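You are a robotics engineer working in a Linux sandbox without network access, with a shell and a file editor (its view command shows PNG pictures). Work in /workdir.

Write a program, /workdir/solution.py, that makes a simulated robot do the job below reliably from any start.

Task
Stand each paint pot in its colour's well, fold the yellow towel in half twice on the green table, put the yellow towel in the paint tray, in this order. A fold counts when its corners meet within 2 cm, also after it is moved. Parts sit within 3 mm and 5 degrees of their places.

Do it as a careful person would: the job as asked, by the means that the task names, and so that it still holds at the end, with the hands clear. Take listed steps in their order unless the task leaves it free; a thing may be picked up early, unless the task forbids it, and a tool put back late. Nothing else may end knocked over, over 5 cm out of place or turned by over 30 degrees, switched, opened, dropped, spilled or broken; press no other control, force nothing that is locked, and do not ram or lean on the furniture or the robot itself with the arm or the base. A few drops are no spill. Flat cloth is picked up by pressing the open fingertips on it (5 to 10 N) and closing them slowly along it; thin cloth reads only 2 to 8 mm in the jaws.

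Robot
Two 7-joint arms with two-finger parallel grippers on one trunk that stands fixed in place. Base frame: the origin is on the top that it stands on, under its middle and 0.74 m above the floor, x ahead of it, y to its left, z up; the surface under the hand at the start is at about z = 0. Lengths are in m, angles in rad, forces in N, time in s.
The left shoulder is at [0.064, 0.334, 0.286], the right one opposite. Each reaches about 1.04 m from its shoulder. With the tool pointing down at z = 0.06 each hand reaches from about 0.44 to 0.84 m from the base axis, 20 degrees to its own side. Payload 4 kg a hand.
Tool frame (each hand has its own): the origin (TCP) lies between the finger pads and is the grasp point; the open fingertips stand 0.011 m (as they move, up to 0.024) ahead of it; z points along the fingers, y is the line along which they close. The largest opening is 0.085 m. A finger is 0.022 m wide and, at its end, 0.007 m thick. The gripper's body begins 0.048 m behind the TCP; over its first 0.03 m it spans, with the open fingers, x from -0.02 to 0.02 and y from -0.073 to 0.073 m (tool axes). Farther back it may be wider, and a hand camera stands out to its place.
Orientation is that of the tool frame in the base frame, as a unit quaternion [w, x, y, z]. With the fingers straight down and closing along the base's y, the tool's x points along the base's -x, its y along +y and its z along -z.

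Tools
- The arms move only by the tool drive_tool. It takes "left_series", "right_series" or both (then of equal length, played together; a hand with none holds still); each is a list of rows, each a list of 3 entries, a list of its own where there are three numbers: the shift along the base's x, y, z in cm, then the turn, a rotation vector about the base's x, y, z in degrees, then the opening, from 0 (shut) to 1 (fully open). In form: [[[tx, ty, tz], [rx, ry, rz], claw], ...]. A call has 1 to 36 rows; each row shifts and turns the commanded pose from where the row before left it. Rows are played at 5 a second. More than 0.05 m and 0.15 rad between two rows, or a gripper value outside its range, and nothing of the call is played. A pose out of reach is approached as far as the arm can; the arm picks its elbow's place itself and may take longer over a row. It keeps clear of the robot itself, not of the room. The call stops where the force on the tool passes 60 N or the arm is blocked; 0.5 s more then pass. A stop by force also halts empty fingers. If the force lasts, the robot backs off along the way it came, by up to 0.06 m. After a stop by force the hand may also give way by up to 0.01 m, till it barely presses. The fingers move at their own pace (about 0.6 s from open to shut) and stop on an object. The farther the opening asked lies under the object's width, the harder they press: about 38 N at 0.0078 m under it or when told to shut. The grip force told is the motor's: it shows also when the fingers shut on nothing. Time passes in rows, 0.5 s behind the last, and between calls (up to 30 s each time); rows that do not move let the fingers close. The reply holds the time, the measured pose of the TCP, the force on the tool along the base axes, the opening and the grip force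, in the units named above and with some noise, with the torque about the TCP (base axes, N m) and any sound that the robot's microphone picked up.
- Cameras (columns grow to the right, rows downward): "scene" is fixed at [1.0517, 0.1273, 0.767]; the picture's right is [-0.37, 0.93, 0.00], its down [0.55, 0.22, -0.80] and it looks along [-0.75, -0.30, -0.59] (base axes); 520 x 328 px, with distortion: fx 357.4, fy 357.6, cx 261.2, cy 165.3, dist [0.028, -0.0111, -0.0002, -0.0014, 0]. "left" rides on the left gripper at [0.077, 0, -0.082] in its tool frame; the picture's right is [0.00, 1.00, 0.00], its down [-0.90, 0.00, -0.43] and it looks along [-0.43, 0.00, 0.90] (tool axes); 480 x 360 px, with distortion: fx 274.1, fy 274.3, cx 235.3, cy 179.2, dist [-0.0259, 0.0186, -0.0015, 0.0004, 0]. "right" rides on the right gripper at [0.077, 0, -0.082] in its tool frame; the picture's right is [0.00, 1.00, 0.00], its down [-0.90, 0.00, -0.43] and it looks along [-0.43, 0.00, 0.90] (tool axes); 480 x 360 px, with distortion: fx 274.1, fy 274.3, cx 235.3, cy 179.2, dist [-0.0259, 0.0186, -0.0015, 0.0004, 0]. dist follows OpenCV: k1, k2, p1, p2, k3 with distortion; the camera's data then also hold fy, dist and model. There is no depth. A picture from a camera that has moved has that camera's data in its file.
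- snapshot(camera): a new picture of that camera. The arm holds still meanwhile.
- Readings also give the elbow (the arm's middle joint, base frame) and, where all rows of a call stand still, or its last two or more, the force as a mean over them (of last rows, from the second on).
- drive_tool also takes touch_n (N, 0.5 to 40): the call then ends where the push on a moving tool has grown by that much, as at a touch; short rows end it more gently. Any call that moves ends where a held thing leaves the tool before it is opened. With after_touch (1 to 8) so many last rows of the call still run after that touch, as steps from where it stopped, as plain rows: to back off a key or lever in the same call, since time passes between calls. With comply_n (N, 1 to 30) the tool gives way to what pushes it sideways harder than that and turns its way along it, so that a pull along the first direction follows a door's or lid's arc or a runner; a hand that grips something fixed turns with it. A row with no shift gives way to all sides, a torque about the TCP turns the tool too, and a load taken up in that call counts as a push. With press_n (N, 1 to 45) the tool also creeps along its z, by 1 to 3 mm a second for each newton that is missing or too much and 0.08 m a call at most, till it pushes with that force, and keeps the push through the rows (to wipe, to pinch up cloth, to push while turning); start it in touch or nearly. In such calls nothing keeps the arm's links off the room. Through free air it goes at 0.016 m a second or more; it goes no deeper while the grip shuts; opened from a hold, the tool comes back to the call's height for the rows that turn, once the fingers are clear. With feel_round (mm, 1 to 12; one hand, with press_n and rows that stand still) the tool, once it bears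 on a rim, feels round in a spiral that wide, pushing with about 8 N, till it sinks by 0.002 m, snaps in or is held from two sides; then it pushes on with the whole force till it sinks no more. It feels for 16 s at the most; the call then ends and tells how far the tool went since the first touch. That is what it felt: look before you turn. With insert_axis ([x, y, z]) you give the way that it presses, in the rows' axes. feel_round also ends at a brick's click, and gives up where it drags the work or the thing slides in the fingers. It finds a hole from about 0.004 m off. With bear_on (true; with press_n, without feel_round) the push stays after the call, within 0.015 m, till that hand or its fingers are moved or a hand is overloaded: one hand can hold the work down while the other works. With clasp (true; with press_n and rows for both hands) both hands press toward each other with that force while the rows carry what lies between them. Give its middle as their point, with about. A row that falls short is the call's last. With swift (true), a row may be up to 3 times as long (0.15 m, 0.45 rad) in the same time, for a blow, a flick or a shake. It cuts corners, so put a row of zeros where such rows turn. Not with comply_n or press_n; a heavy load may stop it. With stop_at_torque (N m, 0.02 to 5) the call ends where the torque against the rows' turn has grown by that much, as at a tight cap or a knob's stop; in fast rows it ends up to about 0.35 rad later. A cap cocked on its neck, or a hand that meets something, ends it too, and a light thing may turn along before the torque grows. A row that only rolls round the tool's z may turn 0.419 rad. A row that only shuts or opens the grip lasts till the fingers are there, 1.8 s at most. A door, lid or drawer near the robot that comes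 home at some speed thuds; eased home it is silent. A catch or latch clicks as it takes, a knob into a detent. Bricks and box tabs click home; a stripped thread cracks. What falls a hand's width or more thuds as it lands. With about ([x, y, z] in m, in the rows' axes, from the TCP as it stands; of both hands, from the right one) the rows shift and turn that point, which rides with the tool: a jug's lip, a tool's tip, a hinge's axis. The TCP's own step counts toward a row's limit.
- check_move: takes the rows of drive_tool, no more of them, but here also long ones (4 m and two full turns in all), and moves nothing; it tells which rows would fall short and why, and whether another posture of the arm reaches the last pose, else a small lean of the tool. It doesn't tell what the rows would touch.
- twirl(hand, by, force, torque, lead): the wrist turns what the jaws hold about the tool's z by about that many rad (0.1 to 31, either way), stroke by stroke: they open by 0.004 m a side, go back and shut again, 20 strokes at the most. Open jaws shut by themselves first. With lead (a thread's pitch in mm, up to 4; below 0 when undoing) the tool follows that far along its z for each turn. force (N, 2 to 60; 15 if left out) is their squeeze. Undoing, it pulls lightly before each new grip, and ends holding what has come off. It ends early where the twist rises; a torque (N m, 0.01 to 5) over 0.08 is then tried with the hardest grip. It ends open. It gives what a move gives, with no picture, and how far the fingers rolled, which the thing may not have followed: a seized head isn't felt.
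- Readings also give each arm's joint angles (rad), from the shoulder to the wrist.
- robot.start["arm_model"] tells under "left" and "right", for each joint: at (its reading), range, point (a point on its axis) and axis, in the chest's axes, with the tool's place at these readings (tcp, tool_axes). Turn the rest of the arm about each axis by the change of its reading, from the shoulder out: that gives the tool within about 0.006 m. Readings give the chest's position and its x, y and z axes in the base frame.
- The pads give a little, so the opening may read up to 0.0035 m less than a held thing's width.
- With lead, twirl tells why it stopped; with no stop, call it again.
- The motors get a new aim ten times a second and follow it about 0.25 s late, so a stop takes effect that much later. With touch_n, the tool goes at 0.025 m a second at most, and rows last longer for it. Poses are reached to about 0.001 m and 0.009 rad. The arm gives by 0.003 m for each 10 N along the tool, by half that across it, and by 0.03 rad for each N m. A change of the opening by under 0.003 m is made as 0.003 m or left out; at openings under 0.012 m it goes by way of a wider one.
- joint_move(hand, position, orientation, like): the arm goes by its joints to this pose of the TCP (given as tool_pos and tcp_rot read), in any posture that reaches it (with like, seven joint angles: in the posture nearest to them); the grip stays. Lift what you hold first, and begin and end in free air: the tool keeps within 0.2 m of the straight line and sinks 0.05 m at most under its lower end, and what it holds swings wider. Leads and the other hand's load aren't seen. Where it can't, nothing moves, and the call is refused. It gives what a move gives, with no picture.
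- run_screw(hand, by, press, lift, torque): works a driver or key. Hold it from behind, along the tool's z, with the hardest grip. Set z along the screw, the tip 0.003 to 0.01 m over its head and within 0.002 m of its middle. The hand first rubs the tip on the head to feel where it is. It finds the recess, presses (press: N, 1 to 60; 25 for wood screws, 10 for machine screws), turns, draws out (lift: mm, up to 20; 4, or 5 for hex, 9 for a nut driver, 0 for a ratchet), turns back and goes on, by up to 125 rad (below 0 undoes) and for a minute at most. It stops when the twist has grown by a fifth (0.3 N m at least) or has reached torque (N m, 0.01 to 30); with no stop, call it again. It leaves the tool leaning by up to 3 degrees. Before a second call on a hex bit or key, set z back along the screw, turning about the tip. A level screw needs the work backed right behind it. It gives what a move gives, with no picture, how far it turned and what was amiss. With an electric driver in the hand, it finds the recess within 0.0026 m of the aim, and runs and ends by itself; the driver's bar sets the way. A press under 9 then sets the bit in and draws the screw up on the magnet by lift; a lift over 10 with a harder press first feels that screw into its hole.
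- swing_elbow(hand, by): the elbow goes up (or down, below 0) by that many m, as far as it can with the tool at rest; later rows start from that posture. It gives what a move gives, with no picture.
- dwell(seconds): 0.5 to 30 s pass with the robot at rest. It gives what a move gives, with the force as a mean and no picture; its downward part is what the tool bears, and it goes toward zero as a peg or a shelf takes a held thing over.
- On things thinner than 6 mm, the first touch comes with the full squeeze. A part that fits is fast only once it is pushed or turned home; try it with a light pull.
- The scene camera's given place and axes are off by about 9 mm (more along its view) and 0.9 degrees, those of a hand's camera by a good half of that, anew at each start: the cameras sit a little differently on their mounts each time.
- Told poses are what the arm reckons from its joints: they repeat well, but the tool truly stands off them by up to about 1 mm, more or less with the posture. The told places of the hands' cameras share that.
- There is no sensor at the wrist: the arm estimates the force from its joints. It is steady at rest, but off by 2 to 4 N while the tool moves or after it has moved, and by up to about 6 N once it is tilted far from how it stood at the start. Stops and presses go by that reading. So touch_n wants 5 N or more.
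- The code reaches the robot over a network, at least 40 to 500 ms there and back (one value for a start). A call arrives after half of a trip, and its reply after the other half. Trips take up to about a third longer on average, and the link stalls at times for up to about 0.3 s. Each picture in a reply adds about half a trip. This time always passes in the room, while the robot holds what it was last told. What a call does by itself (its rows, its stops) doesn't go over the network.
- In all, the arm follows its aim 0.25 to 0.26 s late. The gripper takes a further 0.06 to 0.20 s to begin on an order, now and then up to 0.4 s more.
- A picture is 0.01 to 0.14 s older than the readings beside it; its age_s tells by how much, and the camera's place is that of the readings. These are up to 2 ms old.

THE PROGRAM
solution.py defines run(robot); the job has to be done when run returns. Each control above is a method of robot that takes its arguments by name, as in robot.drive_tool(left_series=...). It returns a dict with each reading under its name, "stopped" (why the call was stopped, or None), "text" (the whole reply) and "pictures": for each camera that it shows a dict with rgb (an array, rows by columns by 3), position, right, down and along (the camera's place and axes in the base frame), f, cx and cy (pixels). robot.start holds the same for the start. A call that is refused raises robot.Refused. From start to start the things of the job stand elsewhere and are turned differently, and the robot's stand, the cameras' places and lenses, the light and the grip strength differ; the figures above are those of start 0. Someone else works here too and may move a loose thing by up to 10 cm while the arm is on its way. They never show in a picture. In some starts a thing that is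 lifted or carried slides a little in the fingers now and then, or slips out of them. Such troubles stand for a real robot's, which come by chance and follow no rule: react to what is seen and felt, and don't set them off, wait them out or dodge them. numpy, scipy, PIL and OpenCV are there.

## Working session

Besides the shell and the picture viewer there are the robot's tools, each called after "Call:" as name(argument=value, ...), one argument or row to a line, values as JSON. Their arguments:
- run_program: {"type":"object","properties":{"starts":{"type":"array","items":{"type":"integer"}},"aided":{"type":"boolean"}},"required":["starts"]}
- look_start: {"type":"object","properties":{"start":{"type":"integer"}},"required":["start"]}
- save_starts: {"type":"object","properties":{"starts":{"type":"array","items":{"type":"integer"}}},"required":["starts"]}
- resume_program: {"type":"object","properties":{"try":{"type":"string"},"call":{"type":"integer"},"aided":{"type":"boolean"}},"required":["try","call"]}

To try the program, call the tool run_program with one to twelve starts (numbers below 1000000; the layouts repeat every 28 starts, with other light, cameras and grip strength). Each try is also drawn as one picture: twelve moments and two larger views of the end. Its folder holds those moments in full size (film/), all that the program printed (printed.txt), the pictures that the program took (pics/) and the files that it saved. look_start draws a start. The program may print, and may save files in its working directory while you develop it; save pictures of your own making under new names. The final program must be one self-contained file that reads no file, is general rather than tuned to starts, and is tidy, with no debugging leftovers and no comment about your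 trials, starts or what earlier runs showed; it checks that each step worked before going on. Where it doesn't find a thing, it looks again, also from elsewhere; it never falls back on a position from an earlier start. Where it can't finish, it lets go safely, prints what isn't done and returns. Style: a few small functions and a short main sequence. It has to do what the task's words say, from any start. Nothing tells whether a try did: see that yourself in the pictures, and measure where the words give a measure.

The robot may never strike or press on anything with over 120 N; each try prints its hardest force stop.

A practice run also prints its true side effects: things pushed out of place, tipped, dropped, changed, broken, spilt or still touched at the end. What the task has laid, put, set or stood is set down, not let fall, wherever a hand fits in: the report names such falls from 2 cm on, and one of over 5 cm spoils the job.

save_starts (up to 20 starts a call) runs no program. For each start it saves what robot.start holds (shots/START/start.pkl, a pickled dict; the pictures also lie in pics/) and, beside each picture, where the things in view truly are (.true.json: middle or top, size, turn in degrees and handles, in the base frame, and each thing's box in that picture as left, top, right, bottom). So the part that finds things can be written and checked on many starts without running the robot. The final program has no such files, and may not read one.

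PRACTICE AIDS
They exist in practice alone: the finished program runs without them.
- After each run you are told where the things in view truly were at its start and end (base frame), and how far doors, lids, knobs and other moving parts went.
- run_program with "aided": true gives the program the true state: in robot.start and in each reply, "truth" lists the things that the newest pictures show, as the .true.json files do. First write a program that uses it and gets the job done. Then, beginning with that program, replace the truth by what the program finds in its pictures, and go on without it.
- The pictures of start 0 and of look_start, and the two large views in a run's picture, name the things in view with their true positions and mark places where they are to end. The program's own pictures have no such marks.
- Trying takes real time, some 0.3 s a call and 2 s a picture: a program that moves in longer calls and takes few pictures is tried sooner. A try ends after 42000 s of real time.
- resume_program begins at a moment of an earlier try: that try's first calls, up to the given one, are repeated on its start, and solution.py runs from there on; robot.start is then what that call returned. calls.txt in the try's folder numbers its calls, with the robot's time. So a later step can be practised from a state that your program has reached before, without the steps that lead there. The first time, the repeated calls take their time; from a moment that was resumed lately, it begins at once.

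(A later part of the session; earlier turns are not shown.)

```bash
cd /workdir; ls dev; ls; wc -l dev/p*.py
```

```text
base0.py
base1.py
common.py
common2.py
common3.py
devlog.py
exp1.py
exp10.py
exp11.py
exp2.py
exp3.py
exp4.py
exp5.py
exp6.py
exp7.py
exp8.py
exp9.py
fake.py
fake10.py
fake6.py
fake7.py
fake8.py
fake9.py
fakep.py
hooks_pots.py
lab.py
p1_motion.py
p1_old.py
p1_old2.py
p2_vision.py
p3_pots.py
pinchlog.py
t_lying.py
t_pots.py
t_scene.py
t_tray.py
viz.py
dev
pics
runs
shots
solution.py
start0
viz
  382 dev/p1_motion.py
  310 dev/p1_old.py
  350 dev/p1_old2.py
  326 dev/p2_vision.py
  486 dev/p3_pots.py
   14 dev/pinchlog.py
 1868 total
```

```bash
cd /workdir; cat dev/p1_motion.py
```

```text
"""Stand the paint pots in their wells, fold the towel twice and lay it in the tray."""
from collections import namedtuple

import cv2
import numpy as np
from scipy import ndimage
from scipy.optimize import least_squares
from scipy.spatial.transform import Rotation

# A pose is [x, y, z, yaw, tilt, roll] in m and degrees. At yaw 0 the fingers close along the base's y and
# the camera is on the -x side; tilt leans the hand about the closing line (below 0: to the camera's side), and
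# roll leans it across that line.

HANDS, SIDE = ("left", "right"), {"left": 1, "right": -1}
SHOULDER = {"left": np.array([0.06, 0.33, 0.286]), "right": np.array([0.06, -0.33, 0.286])}
UPPER_ARM, FOREARM, HAND_LENGTH = 0.4208, 0.3143, 0.3095
FULL_GAP, TIP = 0.085, 0.024
TRAVEL_Z = 0.16


class GiveUp(Exception):
    """A step cannot be finished."""


# ---------------------------------------------------------------- small geometry

def wrap(degrees):
    return (degrees + 180.0) % 360.0 - 180.0


def unit(v):
    return v / np.maximum(np.linalg.norm(v, axis=-1, keepdims=True), 1e-9)


def heading(v):
    return np.degrees(np.arctan2(v[..., 1], v[..., 0]))


def direction(degrees):
    return np.stack([np.cos(np.radians(degrees)), np.sin(np.radians(degrees))], -1)


def left_of(v):
    return np.stack([-v[..., 1], v[..., 0]], -1)


def distance(a, b):
    return np.linalg.norm(np.asarray(a) - np.asarray(b), axis=-1)


def pose_at(xy, z, yaw, tilt=0.0, roll=0.0):
    return np.array([xy[0], xy[1], z, yaw, tilt, roll], float)


def at_height(pose, z):
    return pose_at(pose, z, *pose[3:])


def lifted(pose, by):
    return at_height(pose, pose[2] + by)


def tool_axes(poses):
    """Rotation matrices whose columns are the tool's x, y and z."""
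    turns = Rotation.from_euler("ZYX", np.reshape(poses[..., 3:], (-1, 3)), degrees=True)
    return turns.as_matrix().reshape(poses.shape[:-1] + (3, 3)) * [-1, 1, -1]


def tool_angles(axes, near):
    """Yaw, tilt and roll of a tool frame, with the yaw in the same turn as near."""
    angles = Rotation.from_matrix(axes * [-1, 1, -1]).as_euler("ZYX", degrees=True)
    angles[..., 0] = near + wrap(angles[..., 0] - near)
    return angles


def finger_length(opening):
    """How far the fingertips stand ahead of the TCP; they swing back as they open."""
    return TIP - 0.053 * (1 - np.sqrt(1 - np.clip(0.746 * np.asarray(opening) - 0.088, 0, 1) ** 2))


def with_tips_at(poses, opening=0.0):
    """The poses that bring the fingertips, not the TCP, to the given places."""
    poses = np.array(poses, float)
    poses[..., :3] -= finger_length(opening) * tool_axes(poses)[..., 2]
    return poses


# ---------------------------------------------------------------- the arms' reach and room

def balls_along(a, b, count, radius):
    """Balls [x, y, z, r] on the line from a to b."""
    a, b = np.asarray(a, float)[..., None, :], np.asarray(b, float)[..., None, :]
    centres = a + (b - a) * np.linspace(0, 1, count)[:, None]
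    return np.concatenate([centres, np.full(centres.shape[:-1] + (1,), radius)], -1)


TRUNK = np.vstack([balls_along([-0.008, 0, 0.1], [-0.17, 0, 0.9], 22, 0.028),
                   balls_along([-0.09, 0, 0.082], [0.04, 0, 0.082], 6, 0.034), [[0, 0, 0.02, 0.052]]]
                  + [balls_along(s * [1, 1, 0], s - [0, 0, 0.1], 6, 0.05) for s in SHOULDER.values()]
                  + [balls_along(s - [0, 0, 0.05], s, 2, 0.062) for s in SHOULDER.values()])


def hand_balls(opening):
    """The hand in its tool frame: six balls for the fingers, then body, cameras and wrist."""
    half = opening * FULL_GAP / 2
    sides = [[0, half + 0.003, 0.013, 0.011], [0, half + 0.009, -0.01, 0.013], [0, half + 0.014, -0.036, 0.018],
             [0, 0.045, -0.07, 0.028], [0.06, 0.025, -0.17, 0.03]]
    middle = [[0.085, 0, -0.092, 0.028], [0, 0, -0.09, 0.04], [0, 0, -0.14, 0.047], [0, 0, -0.19, 0.047],
              [0, 0, -0.25, 0.05], [0, 0, -HAND_LENGTH, 0.06]]
    return np.array([[x, s * y, z, r] for x, y, z, r in sides for s in (1, -1)] + middle)


def carried(poses, local):
    """Points or balls of the tool frame in the base frame."""
    centres = poses[..., None, :3] + np.einsum("...ij,kj->...ki", tool_axes(poses), local[:, :3])
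    return np.concatenate([centres, np.broadcast_to(local[:, 3:], centres.shape[:-1] + local[0, 3:].shape)], -1)


def posture(hand, poses):
    """Elbow, wrist and the least angle (degrees) that a joint has to spare, with the elbow up."""
    axes = tool_axes(poses)
    wrist = poses[..., :3] - HAND_LENGTH * axes[..., 2]
    reach = wrist - SHOULDER[hand]
    span = np.linalg.norm(reach, axis=-1)
    outward = unit(reach * [1, 1, 0])
    lift = np.arcsin(reach[..., 2] / span) + np.arccos(
        np.clip((UPPER_ARM ** 2 + span ** 2 - FOREARM ** 2) / (2 * UPPER_ARM * span), -1, 1))
    elbow = SHOULDER[hand] + UPPER_ARM * (np.cos(lift)[..., None] * outward + np.sin(lift)[..., None] * [0, 0, 1])
    forearm = unit(wrist - elbow)
    hinge = unit(np.cross(forearm, axes[..., 2]))

    def angle(a, b):
        return np.degrees(np.arccos(np.clip(np.sum(a * b, -1), -1, 1)))

    elbow_bend, wrist_bend = angle(unit(elbow - SHOULDER[hand]), forearm), angle(forearm, axes[..., 2])
    spare = [143 - elbow_bend, elbow_bend - 20, 114 - wrist_bend, wrist_bend - 12,
             166 - angle(hinge, -axes[..., 1]), 120 - angle(hinge, np.cross([0, 0, 1], outward)),
             165 - np.abs(heading(outward))]
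    return elbow, wrist, np.min(spare, 0)


def arm_balls(hand, poses, opening, elbow=None):
    """Balls that cover the hand (first 16), the forearm (5) and the upper arm (5)."""
    planned_elbow, wrist, _ = posture(hand, poses)
    elbow = planned_elbow if elbow is None else elbow
    return np.concatenate([carried(poses, hand_balls(opening)),
                           balls_along(wrist + 0.2 * (elbow - wrist), elbow, 5, 0.055),
                           balls_along(elbow + 0.15 * (SHOULDER[hand] - elbow),
                                       elbow + 0.85 * (SHOULDER[hand] - elbow), 5, 0.055)], -2)


def ball_gap(a, b):
    """The least gap between two sets of balls."""
    gaps = distance(a[..., :, None, :3], b[..., None, :, :3]) - a[..., :, None, 3] - b[..., None, :, 3]
    return gaps.min((-1, -2), initial=1.0)


class Rectangle:
    """A level rectangle: its middle, the heading of its own x and its half sizes."""

    def __init__(self, middle, yaw, half):
        self.middle, self.yaw, self.half = np.array(middle, float), float(yaw), np.array(half, float)
        self.axes = np.array([direction(self.yaw), direction(self.yaw + 90.0)])

    def local(self, xy):
        return (np.asarray(xy)[..., :2] - self.middle) @ self.axes.T

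    def world(self, local):
        return self.middle + np.asarray(local) @ self.axes

    def place(self):
        return np.r_[self.middle, self.yaw]

    def corners(self):
        return self.world(self.half * [[-1, -1], [1, -1], [1, 1], [-1, 1]])

    def depth(self, xy):
        """How far inside the points lie; below 0 outside."""
        return (self.half - np.abs(self.local(xy))).min(-1)


class Arms:
    """Moves the hands, and keeps them off the trunk, each other, the wall and the things on the table."""

    def __init__(self, robot):
        self.robot = robot
        self.reading = dict(robot.start)
        self.opening = {hand: min(1.0, self.gap(hand) / FULL_GAP) for hand in HANDS}
        self.table = None
        self.things = {}
        self.load = {}
        self.random = np.random.default_rng(0)

    def gap(self, hand):
        return self.reading[hand + "_finger_gap"]

    def pose(self, hand):
        """Where the hand is; its yaw is counted so that it follows the last joint without a jump."""
        w, x, y, z = self.reading[hand + "_tcp_rot"]
        axes, position = Rotation.from_quat([x, y, z, w]).as_matrix(), np.array(self.reading[hand + "_tool_pos"])
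        last_joint = np.degrees(self.reading[hand + "_joint angles"][6]) * -SIDE[hand]
        bearing = heading(position - HAND_LENGTH * axes[:, 2] - SHOULDER[hand])
        return np.r_[position, tool_angles(axes, bearing + 180 + last_joint)]

    def tips(self, hand):
        pose = self.pose(hand)
        return pose[:3] + finger_length(self.opening[hand]) * tool_axes(pose)[:, 2]

    @staticmethod
    def bearing(hand, poses):
        return heading(poses[..., :3] - HAND_LENGTH * tool_axes(poses)[..., 2] - SHOULDER[hand])

    def twist(self, hand, poses):
        """How far the last joint is turned from its middle."""
        return wrap(poses[..., 3] - self.bearing(hand, poses) - 180)

    def unwound(self, hand, pose):
        """The same pose with the yaw that the last joint can take."""
        return pose_at(pose, pose[2], self.bearing(hand, pose) + 180 + self.twist(hand, pose), *pose[4:])

    def room(self, hand, poses, opening=None, ignore=(), other=None):
        """For each pose the least clearance in m; a joint near its end counts 1 mm a degree.

        other gives the other hand's poses; by default it stays where it is, with False it is left out."""
        poses = np.atleast_2d(poses)
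        balls = arm_balls(hand, poses, self.opening[hand] if opening is None else opening)
        gaps = [posture(hand, poses)[2] / 1000, ball_gap(balls[:, :21], TRUNK) - 0.005,
                ball_gap(balls[:, :14], balls[:, 21:]), (balls[:, 6:, 2] - balls[:, 6:, 3]).min(1) - 0.012]
        partner = other_hand(hand)
        if other is None:
            elbow = np.array(self.reading[partner + "_elbow"])
            gaps.append(ball_gap(balls, arm_balls(partner, self.pose(partner), self.opening[partner], elbow)) - 0.02)
        elif other is not False:
            gaps.append(ball_gap(balls, arm_balls(partner, np.atleast_2d(other), self.opening[partner])) - 0.01)
        things = [b for name, b in self.things.items() if name not in ignore]
        if things:
            gaps.append(ball_gap(balls[:, :16], np.vstack(things)))
        if hand in self.load:
            gaps.append(ball_gap(carried(poses, self.load[hand]), np.vstack(things + [TRUNK])))
        if self.table is not None:
            sill = np.where(balls[..., 2] - balls[..., 3] < 0.14, 0.045, 0.005)
            local = self.table.local(balls)
            gaps.append((local[..., 0] + self.table.half[0] - balls[..., 3] - sill).min(1))
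            gaps.append((self.table.half[1] + 0.25 - np.abs(local[..., 1])).min(1))
        self.gaps = gaps
        return np.min(gaps, 0)

    def line(self, start, goal, count):
        return start + (goal - start) * np.linspace(0, 1, count + 1)[1:, None]

    def arc(self, hand, start, goal):
        """Poses from start to goal that swing about the arm's own foot."""
        ends = np.array([start, goal])
        offset = ends[:, :2] - SHOULDER[hand][:2]
        ends[:, 0], ends[:, 1] = np.linalg.norm(offset, axis=1), heading(offset)
        change = np.abs(ends[1] - ends[0])
        length = np.linalg.norm([change[0], change[2], np.radians(change[1]) * ends[:, 0].max()])
        poses = self.line(ends[0], ends[1], int(max(length / 0.048, np.linalg.norm(change[3:]) / 7.5)) + 1)
        poses[:, :2] = SHOULDER[hand][:2] + poses[:, :1] * direction(poses[:, 1])
        return poses

    def route(self, hand, goal, lowest=TRAVEL_Z):
        """A clear way to goal: up, round about at a safe height, and down."""
        start, goal = self.pose(hand), self.unwound(hand, goal)
        first, last = at_height(start, max(start[2], lowest)), at_height(goal, max(goal[2], lowest))
        rise = self.line(start, first, int(np.ceil((first[2] - start[2]) / 0.048)))
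        fall = self.line(last, goal, int(np.ceil((last[2] - goal[2]) / 0.048)))
        allowed = min(0.0, self.room(hand, np.array([start, first, last])).min() - 0.003)
        found = []
        for attempt in range(400):
            vias = [self.via(hand, first, last, lowest) for _ in range((attempt > 0) + (attempt > 60))]
            stops = [first] + vias + [last]
            path = np.vstack([self.arc(hand, a, b) for a, b in zip(stops, stops[1:])])
            if self.room(hand, path).min() >= allowed:
                found.append(path)
                if attempt == 0 or len(found) == 6:
                    break
        if found:
            return np.vstack([rise, min(found, key=lambda path: len(path) + 100 * path[:, 2].mean()), fall])
        return None

    def via(self, hand, start, goal, lowest):
        pose = start + (goal - start) * self.random.uniform(0.05, 0.95)
        swing = heading(pose[:2] - SHOULDER[hand][:2]) + self.random.normal(0, 20)
        xy = SHOULDER[hand][:2] + self.random.uniform(0.15, 0.55) * direction(swing)
        return self.unwound(hand, pose_at(xy, lowest + 0.28 * self.random.uniform() ** 3,
                                          pose[3] + self.random.normal(0, 30), *pose[4:] * self.random.uniform()))

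    def play(self, paths, openings=None, **options):
        """Drives the hands through lists of poses, a row for each; returns why it stopped, if it did."""
        count = max(len(path) for path in paths.values())
        series, stopped = {}, None
        for hand, path in paths.items():
            path = np.vstack([self.pose(hand), path] + [path[-1:]] * (count - len(path)))
            grips = np.broadcast_to((openings or {}).get(hand, self.opening[hand]), count)
            turns = Rotation.from_matrix(tool_axes(path))
            shifts, turns = 100 * np.diff(path[:, :3], axis=0), (turns[1:] * turns[:-1].inv()).as_rotvec(degrees=True)
            series[hand] = [[shift.round(3).tolist(), turn.round(3).tolist(), float(grip)]
                            for shift, turn, grip in zip(shifts, turns, grips)]
        for row in range(0, count, 36):
            reply = self.robot.drive_tool(**{h + "_series": s[row:row + 36] for h, s in series.items()}, **options)
            self.reading.update(reply)
            self.opening.update({hand: rows[row:row + 36][-1][2] for hand, rows in series.items()})
            stopped = reply["stopped"] or next((key for key in reply if "out of reach" in key), None)
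            if stopped:
                break
        return stopped

    def straight(self, stops, step=0.045):
        """Rows along straight lines through each hand's stops, the hands keeping time with each other."""
        chains = {h: np.array([self.pose(h)] + [self.unwound(h, p) for p in poses]) for h, poses in stops.items()}
        changes = np.abs([np.diff(chain, axis=0) for chain in chains.values()])
        counts = np.maximum(np.linalg.norm(changes[..., :3], axis=-1) / step,
                            changes[..., 3:].sum(-1) / 8.4).max(0).astype(int) + 1
        return {hand: np.vstack([self.line(a, b, n) for a, b, n in zip(chain, chain[1:], counts)])
                for hand, chain in chains.items()}

    def leaning(self, hand, tips, yaw):
        """The fingertips at a place, the hand leaning along its arm no more than the joints need."""
        leans = np.array(sorted(range(-48, 61, 3), key=abs))
        hinge = np.r_[-left_of(unit(tips[:2] - SHOULDER[hand][:2])), 0]
        axes = Rotation.from_rotvec(leans[:, None] * hinge, degrees=True).as_matrix() @ tool_axes(pose_at(tips, 0, yaw))
        poses = with_tips_at(np.c_[np.tile(tips, (len(leans), 1)), tool_angles(axes, yaw)])
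        return poses[np.argmax(np.minimum(posture(hand, poses)[2], 8))]

    def pair_room(self, paths):
        return min(self.room(h, path, other=paths.get(other_hand(h))).min() for h, path in paths.items())

    def move(self, hand, *stops, step=0.045, opening=None, **options):
        return self.play(self.straight({hand: stops}, step), None if opening is None else {hand: opening}, **options)

    def grip(self, openings):
        return self.play(self.straight({hand: [self.pose(hand)] for hand in openings}), openings)

    def travel(self, hand, goal, opening=None, lowest=TRAVEL_Z):
        path = self.route(hand, goal, lowest)
        if path is None:
            return "no clear way"
        return self.play({hand: path}, None if opening is None else {hand: opening})

    def untwist(self, hand):
        """Brings the elbow back over the arm's foot when it has drifted aside."""
        if abs(self.reading[hand + "_joint angles"][2]) < 0.45 or self.tips(hand)[2] < 0.07:
            return
        pose, side = self.pose(hand), SIDE[hand]
        (elbow, wrist, _), bearing = posture(hand, pose), self.bearing(hand, pose)
        upper, fore = unit(elbow - SHOULDER[hand]), unit(wrist - elbow)
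        like = [-side * np.radians(bearing), np.arcsin(upper[:2] @ direction(bearing)), 0, np.arccos(upper @ fore), 0,
                np.arccos(fore @ tool_axes(pose)[:, 2]), -side * np.radians(self.twist(hand, pose))]
        try:
            self.reading.update(self.robot.joint_move(hand=hand, position=self.reading[hand + "_tool_pos"],
                                                      orientation=self.reading[hand + "_tcp_rot"],
                                                      like=[float(angle) for angle in like]))
        except self.robot.Refused:
            pass

    def go(self, hand, goal, opening=None, lowest=TRAVEL_Z):
        """Takes an empty hand to goal with the other one out of its way; returns why it did not get there."""
        self.rest(other_hand(hand))
        self.untwist(hand)
        stopped = self.travel(hand, goal, opening, lowest)
        if stopped:
            self.travel(hand, self.rest_pose(hand))
            self.untwist(hand)
            stopped = self.travel(hand, goal, opening, lowest)
        return stopped

    def rest_pose(self, hand):
        """Out of the other arm's way, to its own side."""
        side = SIDE[hand]
        poses = np.array([pose_at(SHOULDER[hand][:2] + reach * direction(side * swing), 0.28, side * swing + 180)
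                          for swing in (65, 50, 35, 20, 5) for reach in (0.33, 0.27)])
        return poses[np.argmax(self.room(hand, poses, other=False) > 0.004)]

    def rest(self, hand):
        if distance(self.pose(hand)[:3], self.rest_pose(hand)[:3]) > 0.05:
            self.travel(hand, self.rest_pose(hand))
            self.untwist(hand)


def other_hand(hand):
    return HANDS[1 - HANDS.index(hand)]
```

```bash
cd /workdir; cat dev/p2_vision.py
```

```text
# ---------------------------------------------------------------- pictures

# A colour is [log red/green, log green/blue, log brightness], balanced so that the table has TABLE_COLOUR.
TABLE_COLOUR, WOOD_COLOUR = np.array([-0.31, 0.10, 0.0]), np.array([0.11, 0.30, 0.6])
CLOTH_YELLOW, CLOTH_WHITE = np.array([0.08, 0.72, 0.4]), np.array([0.0, 0.03, 0.5])
UP = np.array([0.0, 0.0, 1.0])


def raised(xy, z):
    xy = np.asarray(xy, float)
    return np.concatenate([xy, np.broadcast_to(z, xy.shape[:-1])[..., None]], -1)


def colour_gap(a, b):
    return np.sqrt((a - b) ** 2 @ np.float32([1, 1, 0.09]))


def is_green(colours):
    return distance(colours[..., :2], TABLE_COLOUR[:2]) < 0.13


def is_yellow(colours):
    return (colours[..., 0] > -0.11) & (colours[..., 1] > 0.4)


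def largest_patch(mask):
    labels, _ = ndimage.label(mask)
    return ndimage.binary_fill_holes(labels == 1 + np.argmax(np.bincount(labels.ravel(), minlength=2)[1:]))


def crossing(eye_a, a, eye_b, b):
    """By how much two lines of sight miss each other, and the point between them."""
    rays = unit(np.array([a - eye_a, b - eye_b]))
    lengths = np.linalg.lstsq(np.c_[rays[0], -rays[1]], eye_b - eye_a, rcond=1e-2)[0]
    ends = np.array([eye_a, eye_b]) + lengths[:, None] * rays
    return distance(*ends), ends.mean(0)


class Picture:
    """A picture with its camera; mount corrects the camera's told place (m) and axes (rad), in its own axes."""

    def __init__(self, data, mount=np.zeros(6), hidden=(), balance=(0, 0, 5)):
        self.data, self.rgb = data, data["rgb"].astype(np.float32)
        self.focal, self.centre = np.array([data["f"], data["fy"]]), np.array([data["cx"], data["cy"]])
        self.remount(mount)
        light = np.log(cv2.GaussianBlur(self.rgb, (0, 0), 0.6) + 8)
        colours = np.stack([light[..., 0] - light[..., 1], light[..., 1] - light[..., 2], light.max(-1)], -1)
        green = (colours[..., 0] < -0.15) & (colours[..., 1] - colours[..., 0] > 0.2) & (colours[..., 2] > 3.9)
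        self.balance = np.median(colours[green], 0) - TABLE_COLOUR if green.mean() > 0.05 else np.array(balance)
        self.colours = (colours - self.balance).astype(np.float32)
        self.clear = np.ones(self.rgb.shape[:2], np.float32)
        self.hide(hidden)

    def remount(self, mount):
        told = np.array([self.data[name] for name in ("right", "down", "along")], float)
        self.axes = Rotation.from_rotvec(mount[3:]).as_matrix() @ told
        self.position = self.data["position"] + mount[:3] @ told
        return self

    def hide(self, bodies):
        """Leaves out what lies behind these convex bodies, each given by its corner points."""
        for points in bodies:
            self.clear[self.shadow(points)] = 0

    def shadow(self, points):
        """The pixels that a convex body covers."""
        mask = np.zeros(self.clear.shape, np.uint8)
        points = points[(points - self.position) @ self.axes[2] > 0.01]
        if len(points) > 2:
            cv2.fillConvexPoly(mask, cv2.convexHull(np.int32(self.pixels(points) * 8)), 1, shift=3)
        return mask > 0

    def pixels(self, points):
        local = (points - self.position) @ self.axes.T
        flat = local[..., :2] / np.maximum(local[..., 2:], 1e-3)
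        spread = np.minimum(np.sum(flat ** 2, -1, keepdims=True), 1.6)
        k1, k2, p1, p2, _ = self.data["dist"]
        flat = flat * (1 + k1 * spread + k2 * spread ** 2 + 2 * flat @ [[p2], [p1]]) + spread * [p2, p1]
        return np.clip(flat * self.focal + self.centre, -1e4, 1e4)

    def on_level(self, pixels, z):
        """Where the rays through these pixels meet the height z."""
        lens = np.array([[self.focal[0], 0, self.centre[0]], [0, self.focal[1], self.centre[1]], [0, 0, 1]])
        flat = cv2.undistortPoints(np.reshape(pixels, (-1, 1, 2)).astype(float), lens, np.array(self.data["dist"]))
        rays = raised(flat.reshape(np.shape(pixels)), 1.0) @ self.axes
        return self.position[:2] + rays[..., :2] * (self.position[2] - z) / np.maximum(-rays[..., 2:], 1e-3)

    @staticmethod
    def read(image, pixels):
        flat = np.float32(pixels).reshape(len(pixels), -1, 2)
        values = cv2.remap(image, flat[..., 0], flat[..., 1], cv2.INTER_LINEAR)
        return values.reshape(pixels.shape[:-1] + image.shape[2:])

    def look_at(self, points):
        """The colours at these points, and whether they are in view."""
        pixels = self.pixels(points)
        return self.read(self.colours, pixels), self.read(self.clear, pixels) > 0.99

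    def edge_marks(self, points, tangents, reach):
        """The nearest strong edge across each point's tangent: its pixel, its normal, and if it is in view."""
        pixels = self.pixels(points)
        normals = left_of(unit(self.pixels(points + 1e-3 * tangents) - pixels))
        steps = np.arange(-reach - 1.5, reach + 1.6, 0.5)
        across = pixels[:, None] + steps[:, None] * normals[:, None]
        profile = self.read(self.rgb, across)
        slopes = profile[:, 4:] - profile[:, :-4]
        strength = np.linalg.norm(slopes - 0.6 * slopes.mean(-1, keepdims=True), axis=-1)
        nearness = np.exp(-0.5 * (steps[3:-3] / reach) ** 2)
        best = np.argmax(strength[:, 1:-1] * nearness, 1) + 1
        before, peak, after = (strength[np.arange(len(best)), best + k] for k in (-1, 0, 1))
        offset = steps[best + 2] + np.clip(0.25 * (before - after) / np.minimum(before + after - 2 * peak, -1e-3),
                                           -0.5, 0.5)
        offset[peak < 5] = np.nan
        return pixels + offset[:, None] * normals, normals, self.read(self.clear, across).min(1) > 0.99


def fit_edges(model, guess, spread, reaches):
    """Fits the numbers of a model to the edges in pictures; also gives the share of edges met, and their count.

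    model(numbers) lists a picture, edge points, their tangents and which of them face the camera, for each view."""
    numbers, guess = np.array(guess, float), np.array(guess, float)
    for reach in reaches:
        marks = []
        for picture, points, tangents, facing in model(numbers):
            pixels, normals, in_view = picture.edge_marks(points, tangents, reach)
            marks.append((pixels, normals, in_view & facing))

        def misses(values):
            return np.concatenate([np.sum((view[0].pixels(view[1][used]) - pixels[used]) * normals[used], -1)
                                   for view, (pixels, normals, used) in zip(model(values), marks)])

        def costs(scaled):
            missed = np.nan_to_num(misses(guess + scaled * spread)) / (0.2 * reach)
            return np.r_[np.sign(missed) * np.sqrt(np.log1p(missed ** 2)), scaled]

        numbers = guess + spread * least_squares(costs, (numbers - guess) / spread, method="lm", max_nfev=150).x
    missed = np.abs(misses(numbers))
    return numbers, np.sum(missed < 1.0) / max(len(missed), 1), len(missed)


def plan_grid(area, step):
    """Points of a rectangle in its own axes."""
    counts = np.round(area.half / step).astype(int)
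    return np.mgrid[-counts[0]:counts[0] + 1, -counts[1]:counts[1] + 1].transpose(1, 2, 0) * step


def best_match(picture, evidence, template, size, z, around, yaws, step):
    """The rectangle of the given half size, near the middle of around, where evidence fits a template best."""
    shape = Rectangle([0, 0], 0, np.add(size, 0.03))
    pattern, found = np.float32(template(plan_grid(shape, step))), []
    for yaw in yaws:
        area = Rectangle(around.middle, yaw, shape.half + around.half)
        grid = plan_grid(area, step)
        colours, seen = picture.look_at(raised(area.world(grid), z))
        scores = cv2.matchTemplate(np.float32(evidence(colours) * seen[..., None]), pattern, cv2.TM_CCORR)
        corner = np.unravel_index(np.argmax(scores), scores.shape)
        middle = grid[tuple(np.add(corner, np.array(pattern.shape[:2]) // 2))]
        found.append((scores.max() / np.abs(pattern).sum(), Rectangle(area.world(middle), wrap(yaw), size)))
    return max(found, key=lambda match: match[0])


# ---------------------------------------------------------------- table, tray and pots

TABLE_HALF, TRAY_HALF, TRAY_TOP, TRAY_FLOOR = (0.34, 0.59), (0.174, 0.1356), 0.026, 0.005
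WELLS = np.array([[0.03756 * (k - 4), -0.1004] for k in range(9)])
LABELS, LABEL_HALF, WELL_RADIUS = WELLS * [1, 0] + [0, -0.1268], np.array([0.0138, 0.0065]), 0.01625
POT_HEIGHT, LID_HEIGHT, LID_RADIUS, BODY_RADIUS = 0.047, 0.01, 0.017, 0.015


def find_table(picture):
    """The table, its x pointing from the robot's stand to its front edge."""
    def green(colours):
        return np.where(is_green(colours), 1.0, -0.5)[..., None]

    def template(grid):
        return np.where(Rectangle([0, 0], 0, TABLE_HALF).depth(grid) > 0, 1.0, -1.0)[..., None]

    _, rough = best_match(picture, green, template, TABLE_HALF, 0, Rectangle([0.2, 0], 0, [0.5, 0.5]),
                          range(-90, 90, 5), 0.015)
    return best_match(picture, green, template, TABLE_HALF, 0, Rectangle(rough.middle, 0, [0.04, 0.04]),
                      rough.yaw + np.arange(-4, 4.1, 0.5), 0.005)


def find_tray(picture, around, yaws, step):
    """The tray: wood with a row of dark wells, green all round it and nowhere in it."""
    def wood_and_green(colours):
        tint = np.exp(-(distance(colours[..., :2], WOOD_COLOUR[:2]) / 0.22) ** 2)
        wood = np.clip(2 * tint, 0, 1) * np.clip((colours[..., 2] - 0.05) / 0.2, 0, 1)
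        return np.stack([2 * wood - 1, 2.0 * is_green(colours) - 1], -1)

    def template(grid):
        depth = Rectangle([0, 0], 0, TRAY_HALF).depth(grid)
        in_well = distance(grid[..., None, :], WELLS).min(-1) < WELL_RADIUS
        return np.stack([np.select([in_well, depth > 0.05, depth > 0], [-3.0, 0.2, 0.7], -0.5),
                         np.select([depth > 0.05, depth > 0], [-0.2, -0.7], 0.7)], -1)

    return best_match(picture, wood_and_green, template, TRAY_HALF, TRAY_TOP, around, yaws, step)


def sides_of(half, count):
    """Points along the four sides of a rectangle about the origin, and their outward normals."""
    normals = np.repeat(direction(np.arange(0, 360, 90)), count, 0)
    return (normals + left_of(normals) * np.tile(np.linspace(-0.7, 0.7, count), 4)[:, None]) * half, normals


def tray_edges(picture, place, seated=()):
    """Outline, labels and empty wells of a tray that stands at [x, y, yaw], and the lids of the pots in it."""
    tray, ring = Rectangle(place[:2], place[2], TRAY_HALF), direction(np.arange(0, 360, 15))
    label, label_normals = sides_of(LABEL_HALF, 3)
    shapes = [(*sides_of(tray.half, 16), TRAY_TOP)] + [(middle + label, label_normals, TRAY_TOP) for middle in LABELS]
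    shapes += [(well + LID_RADIUS * ring[3::6], ring[3::6], TRAY_FLOOR + POT_HEIGHT) if number in seated
               else (well + WELL_RADIUS * ring, ring, TRAY_TOP) for number, well in enumerate(WELLS)]
    points = np.vstack([raised(tray.world(xy), z) for xy, _, z in shapes])
    normals = raised(np.vstack([normals for _, normals, _ in shapes]) @ tray.axes, 0)
    sight = picture.position - points
    facing = (np.sum(sight * normals, -1) < 0) | (np.arange(len(points)) >= len(shapes[0][0]))
    for rise in (0.009, 0.018, 0.026):
        passing = tray.local(points + sight * rise / sight[:, 2:])
        facing &= (distance(passing[:, None], WELLS[list(seated)]).min(1, initial=1) > 0.02) | (points[:, 2] > TRAY_TOP)
    return picture, points, np.cross(UP, normals), facing


class Pot:
    """A pot's middle and its axis, which points from the foot to the lid."""

    def __init__(self, middle, axis=UP):
        self.middle, self.axis = np.array(middle, float), unit(np.array(axis, float))
        self.across = unit(np.cross(self.axis, [0.6, 0.48, 0.64]))

    def ring(self, count):
        turns = direction(np.arange(count) * 360 / count)
        return turns @ [self.across, np.cross(self.axis, self.across)]

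    def rim(self, height, radius, outward):
        return self.middle + (height - POT_HEIGHT / 2) * self.axis + radius * outward

    def hull(self, margin=0.0):
        return np.vstack([self.rim(height, radius + margin, self.ring(16)) for height, radius in (
            (-margin, BODY_RADIUS), (POT_HEIGHT - LID_HEIGHT, LID_RADIUS), (POT_HEIGHT + margin, LID_RADIUS))])

    def balls(self):
        return balls_along(self.rim(0.012, 0, 0), self.rim(0.035, 0, 0), 2, 0.02)

    def edges(self, picture, hidden_below=-1.0):
        """The rims of lid and foot, and the two sides of lid and body as the camera sees them."""
        ring, eye = self.ring(36), picture.position - self.middle
        above, level = eye @ self.axis, np.cross(np.cross(self.axis, eye), self.axis)
        side_on, lean = abs(above) < 2.5 * np.linalg.norm(level), BODY_RADIUS / max(np.linalg.norm(level), 0.02)
        near_side = (ring @ eye > LID_RADIUS) & side_on
        grazed = [lean * unit(level) + way * np.sqrt(1 - lean ** 2) * np.cross(self.axis, unit(level)) for way in (1, -1)]
        sides = [self.rim(height, BODY_RADIUS if height < 0.035 else LID_RADIUS, outward)
                 for outward in grazed for height in (*np.linspace(0.003, 0.027, 7), 0.04, 0.042, 0.044)]
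        points = np.vstack([self.rim(POT_HEIGHT, LID_RADIUS, ring), self.rim(POT_HEIGHT - LID_HEIGHT, LID_RADIUS, ring),
                            self.rim(0, BODY_RADIUS, ring), sides])
        facing = np.r_[near_side | (above > POT_HEIGHT / 2), near_side, near_side | (above < -POT_HEIGHT / 2),
                       np.full(len(sides), side_on)]
        tangents = np.vstack([np.cross(self.axis, ring)] * 3 + [np.tile(self.axis, (len(sides), 1))])
        return picture, points, tangents, facing & (points[:, 2] > hidden_below)


def upright(xy):
    return Pot(raised(xy, POT_HEIGHT / 2))


def pot_masks(picture, palette):
    """For each pot the pixels of its colour: all of them, and those that wood or towel explain less well."""
    shades = [palette, palette * [0.6, 0.6, 1], palette * [0.62, 0.62, 1] - [0.03, 0, 0.5], palette - [0, 0, 0.6]]

    def gaps_to(colours):
        return np.array([colour_gap(picture.colours, np.float32(colour)) for colour in colours])

    gaps = np.min([gaps_to(shade) for shade in shades], 0)
    ground = gaps_to([TABLE_COLOUR, TABLE_COLOUR - [0, 0, 0.6], CLOTH_WHITE]).min(0)
    loose = (gaps == gaps.min(0)) & (gaps < np.minimum(ground, 0.4)) & (picture.clear > 0)
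    strict = loose & (gaps < gaps_to([WOOD_COLOUR, WOOD_COLOUR - [0, 0, 0.5], CLOTH_YELLOW]).min(0) - 0.03)
    return np.stack([loose, strict], 1)


def overlap(picture, masks, pot):
    """How well a pot's outline covers the pixels of its colour round about, from 0 to 1."""
    outline, nearby = picture.shadow(pot.hull()), picture.shadow(pot.hull(0.012))
    in_view = outline & (picture.clear > 0)
    return max(np.sum(mask & outline) / max(np.sum(in_view | (mask & nearby)), 0.7 * outline.sum(), 1)
               for mask in masks)


def colour_patches(picture, masks, table):
    """Middles of the patches in the masks that lie on the table and are about as large as a pot."""
    patches = []
    for mask in masks:
        solid = cv2.morphologyEx(cv2.morphologyEx(np.uint8(mask), cv2.MORPH_CLOSE, None), cv2.MORPH_OPEN, None)
        _, _, stats, centres = cv2.connectedComponentsWithStats(solid)
        middles = raised(picture.on_level(centres, POT_HEIGHT / 2), POT_HEIGHT / 2)
        sizes = stats[:, cv2.CC_STAT_AREA] * (distance(middles, picture.position) / picture.focal[0]) ** 2
        patches += [middle for middle in middles[(sizes > 0.0005) & (sizes < 0.004) & (table.depth(middles) > 0)]
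                    if all(distance(middle, known) > 0.006 for known in patches)]
    return patches


def fit_pot(views, make, guess, spread, play=0.008, hidden_below=-1.0):
    """Fits make(numbers), a pot, to pictures with their masks; gives a score from 0 to 1 and the pot."""
    scale = views[0][0].focal[0] / distance(make(np.array(guess)).middle, views[0][0].position)
    numbers, share, count = fit_edges(lambda values: [make(values).edges(view[0], hidden_below) for view in views],
                                      guess, np.array(spread), np.maximum(np.array([play, 0.003, 0.001]) * scale, 2))
    return share * (count > 15) * np.mean([overlap(*view, make(numbers)) for view in views]), make(numbers)


def best_of(matches):
    return max([(0.0, None), *matches], key=lambda match: match[0])


def standing_pot(picture, masks, table):
    return best_of(fit_pot([(picture, masks)], upright, middle[:2], [0.01] * 2)
                   for middle in colour_patches(picture, masks, table))


def fallen_pot(views, middle):
    """The pot near middle, in whichever way it lies, that two views show."""
    def turned_from(axis):
        start = Pot(middle, axis)
        return lambda numbers: Pot(middle + numbers[:3], axis + numbers[3:] @ start.ring(4)[:2])

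    return best_of(fit_pot(views, turned_from(axis), np.zeros(5), [0.008] * 3 + [0.3] * 2)
                   for axis in [UP, -UP, *raised(direction(np.arange(0, 360, 30)), 0)])
```

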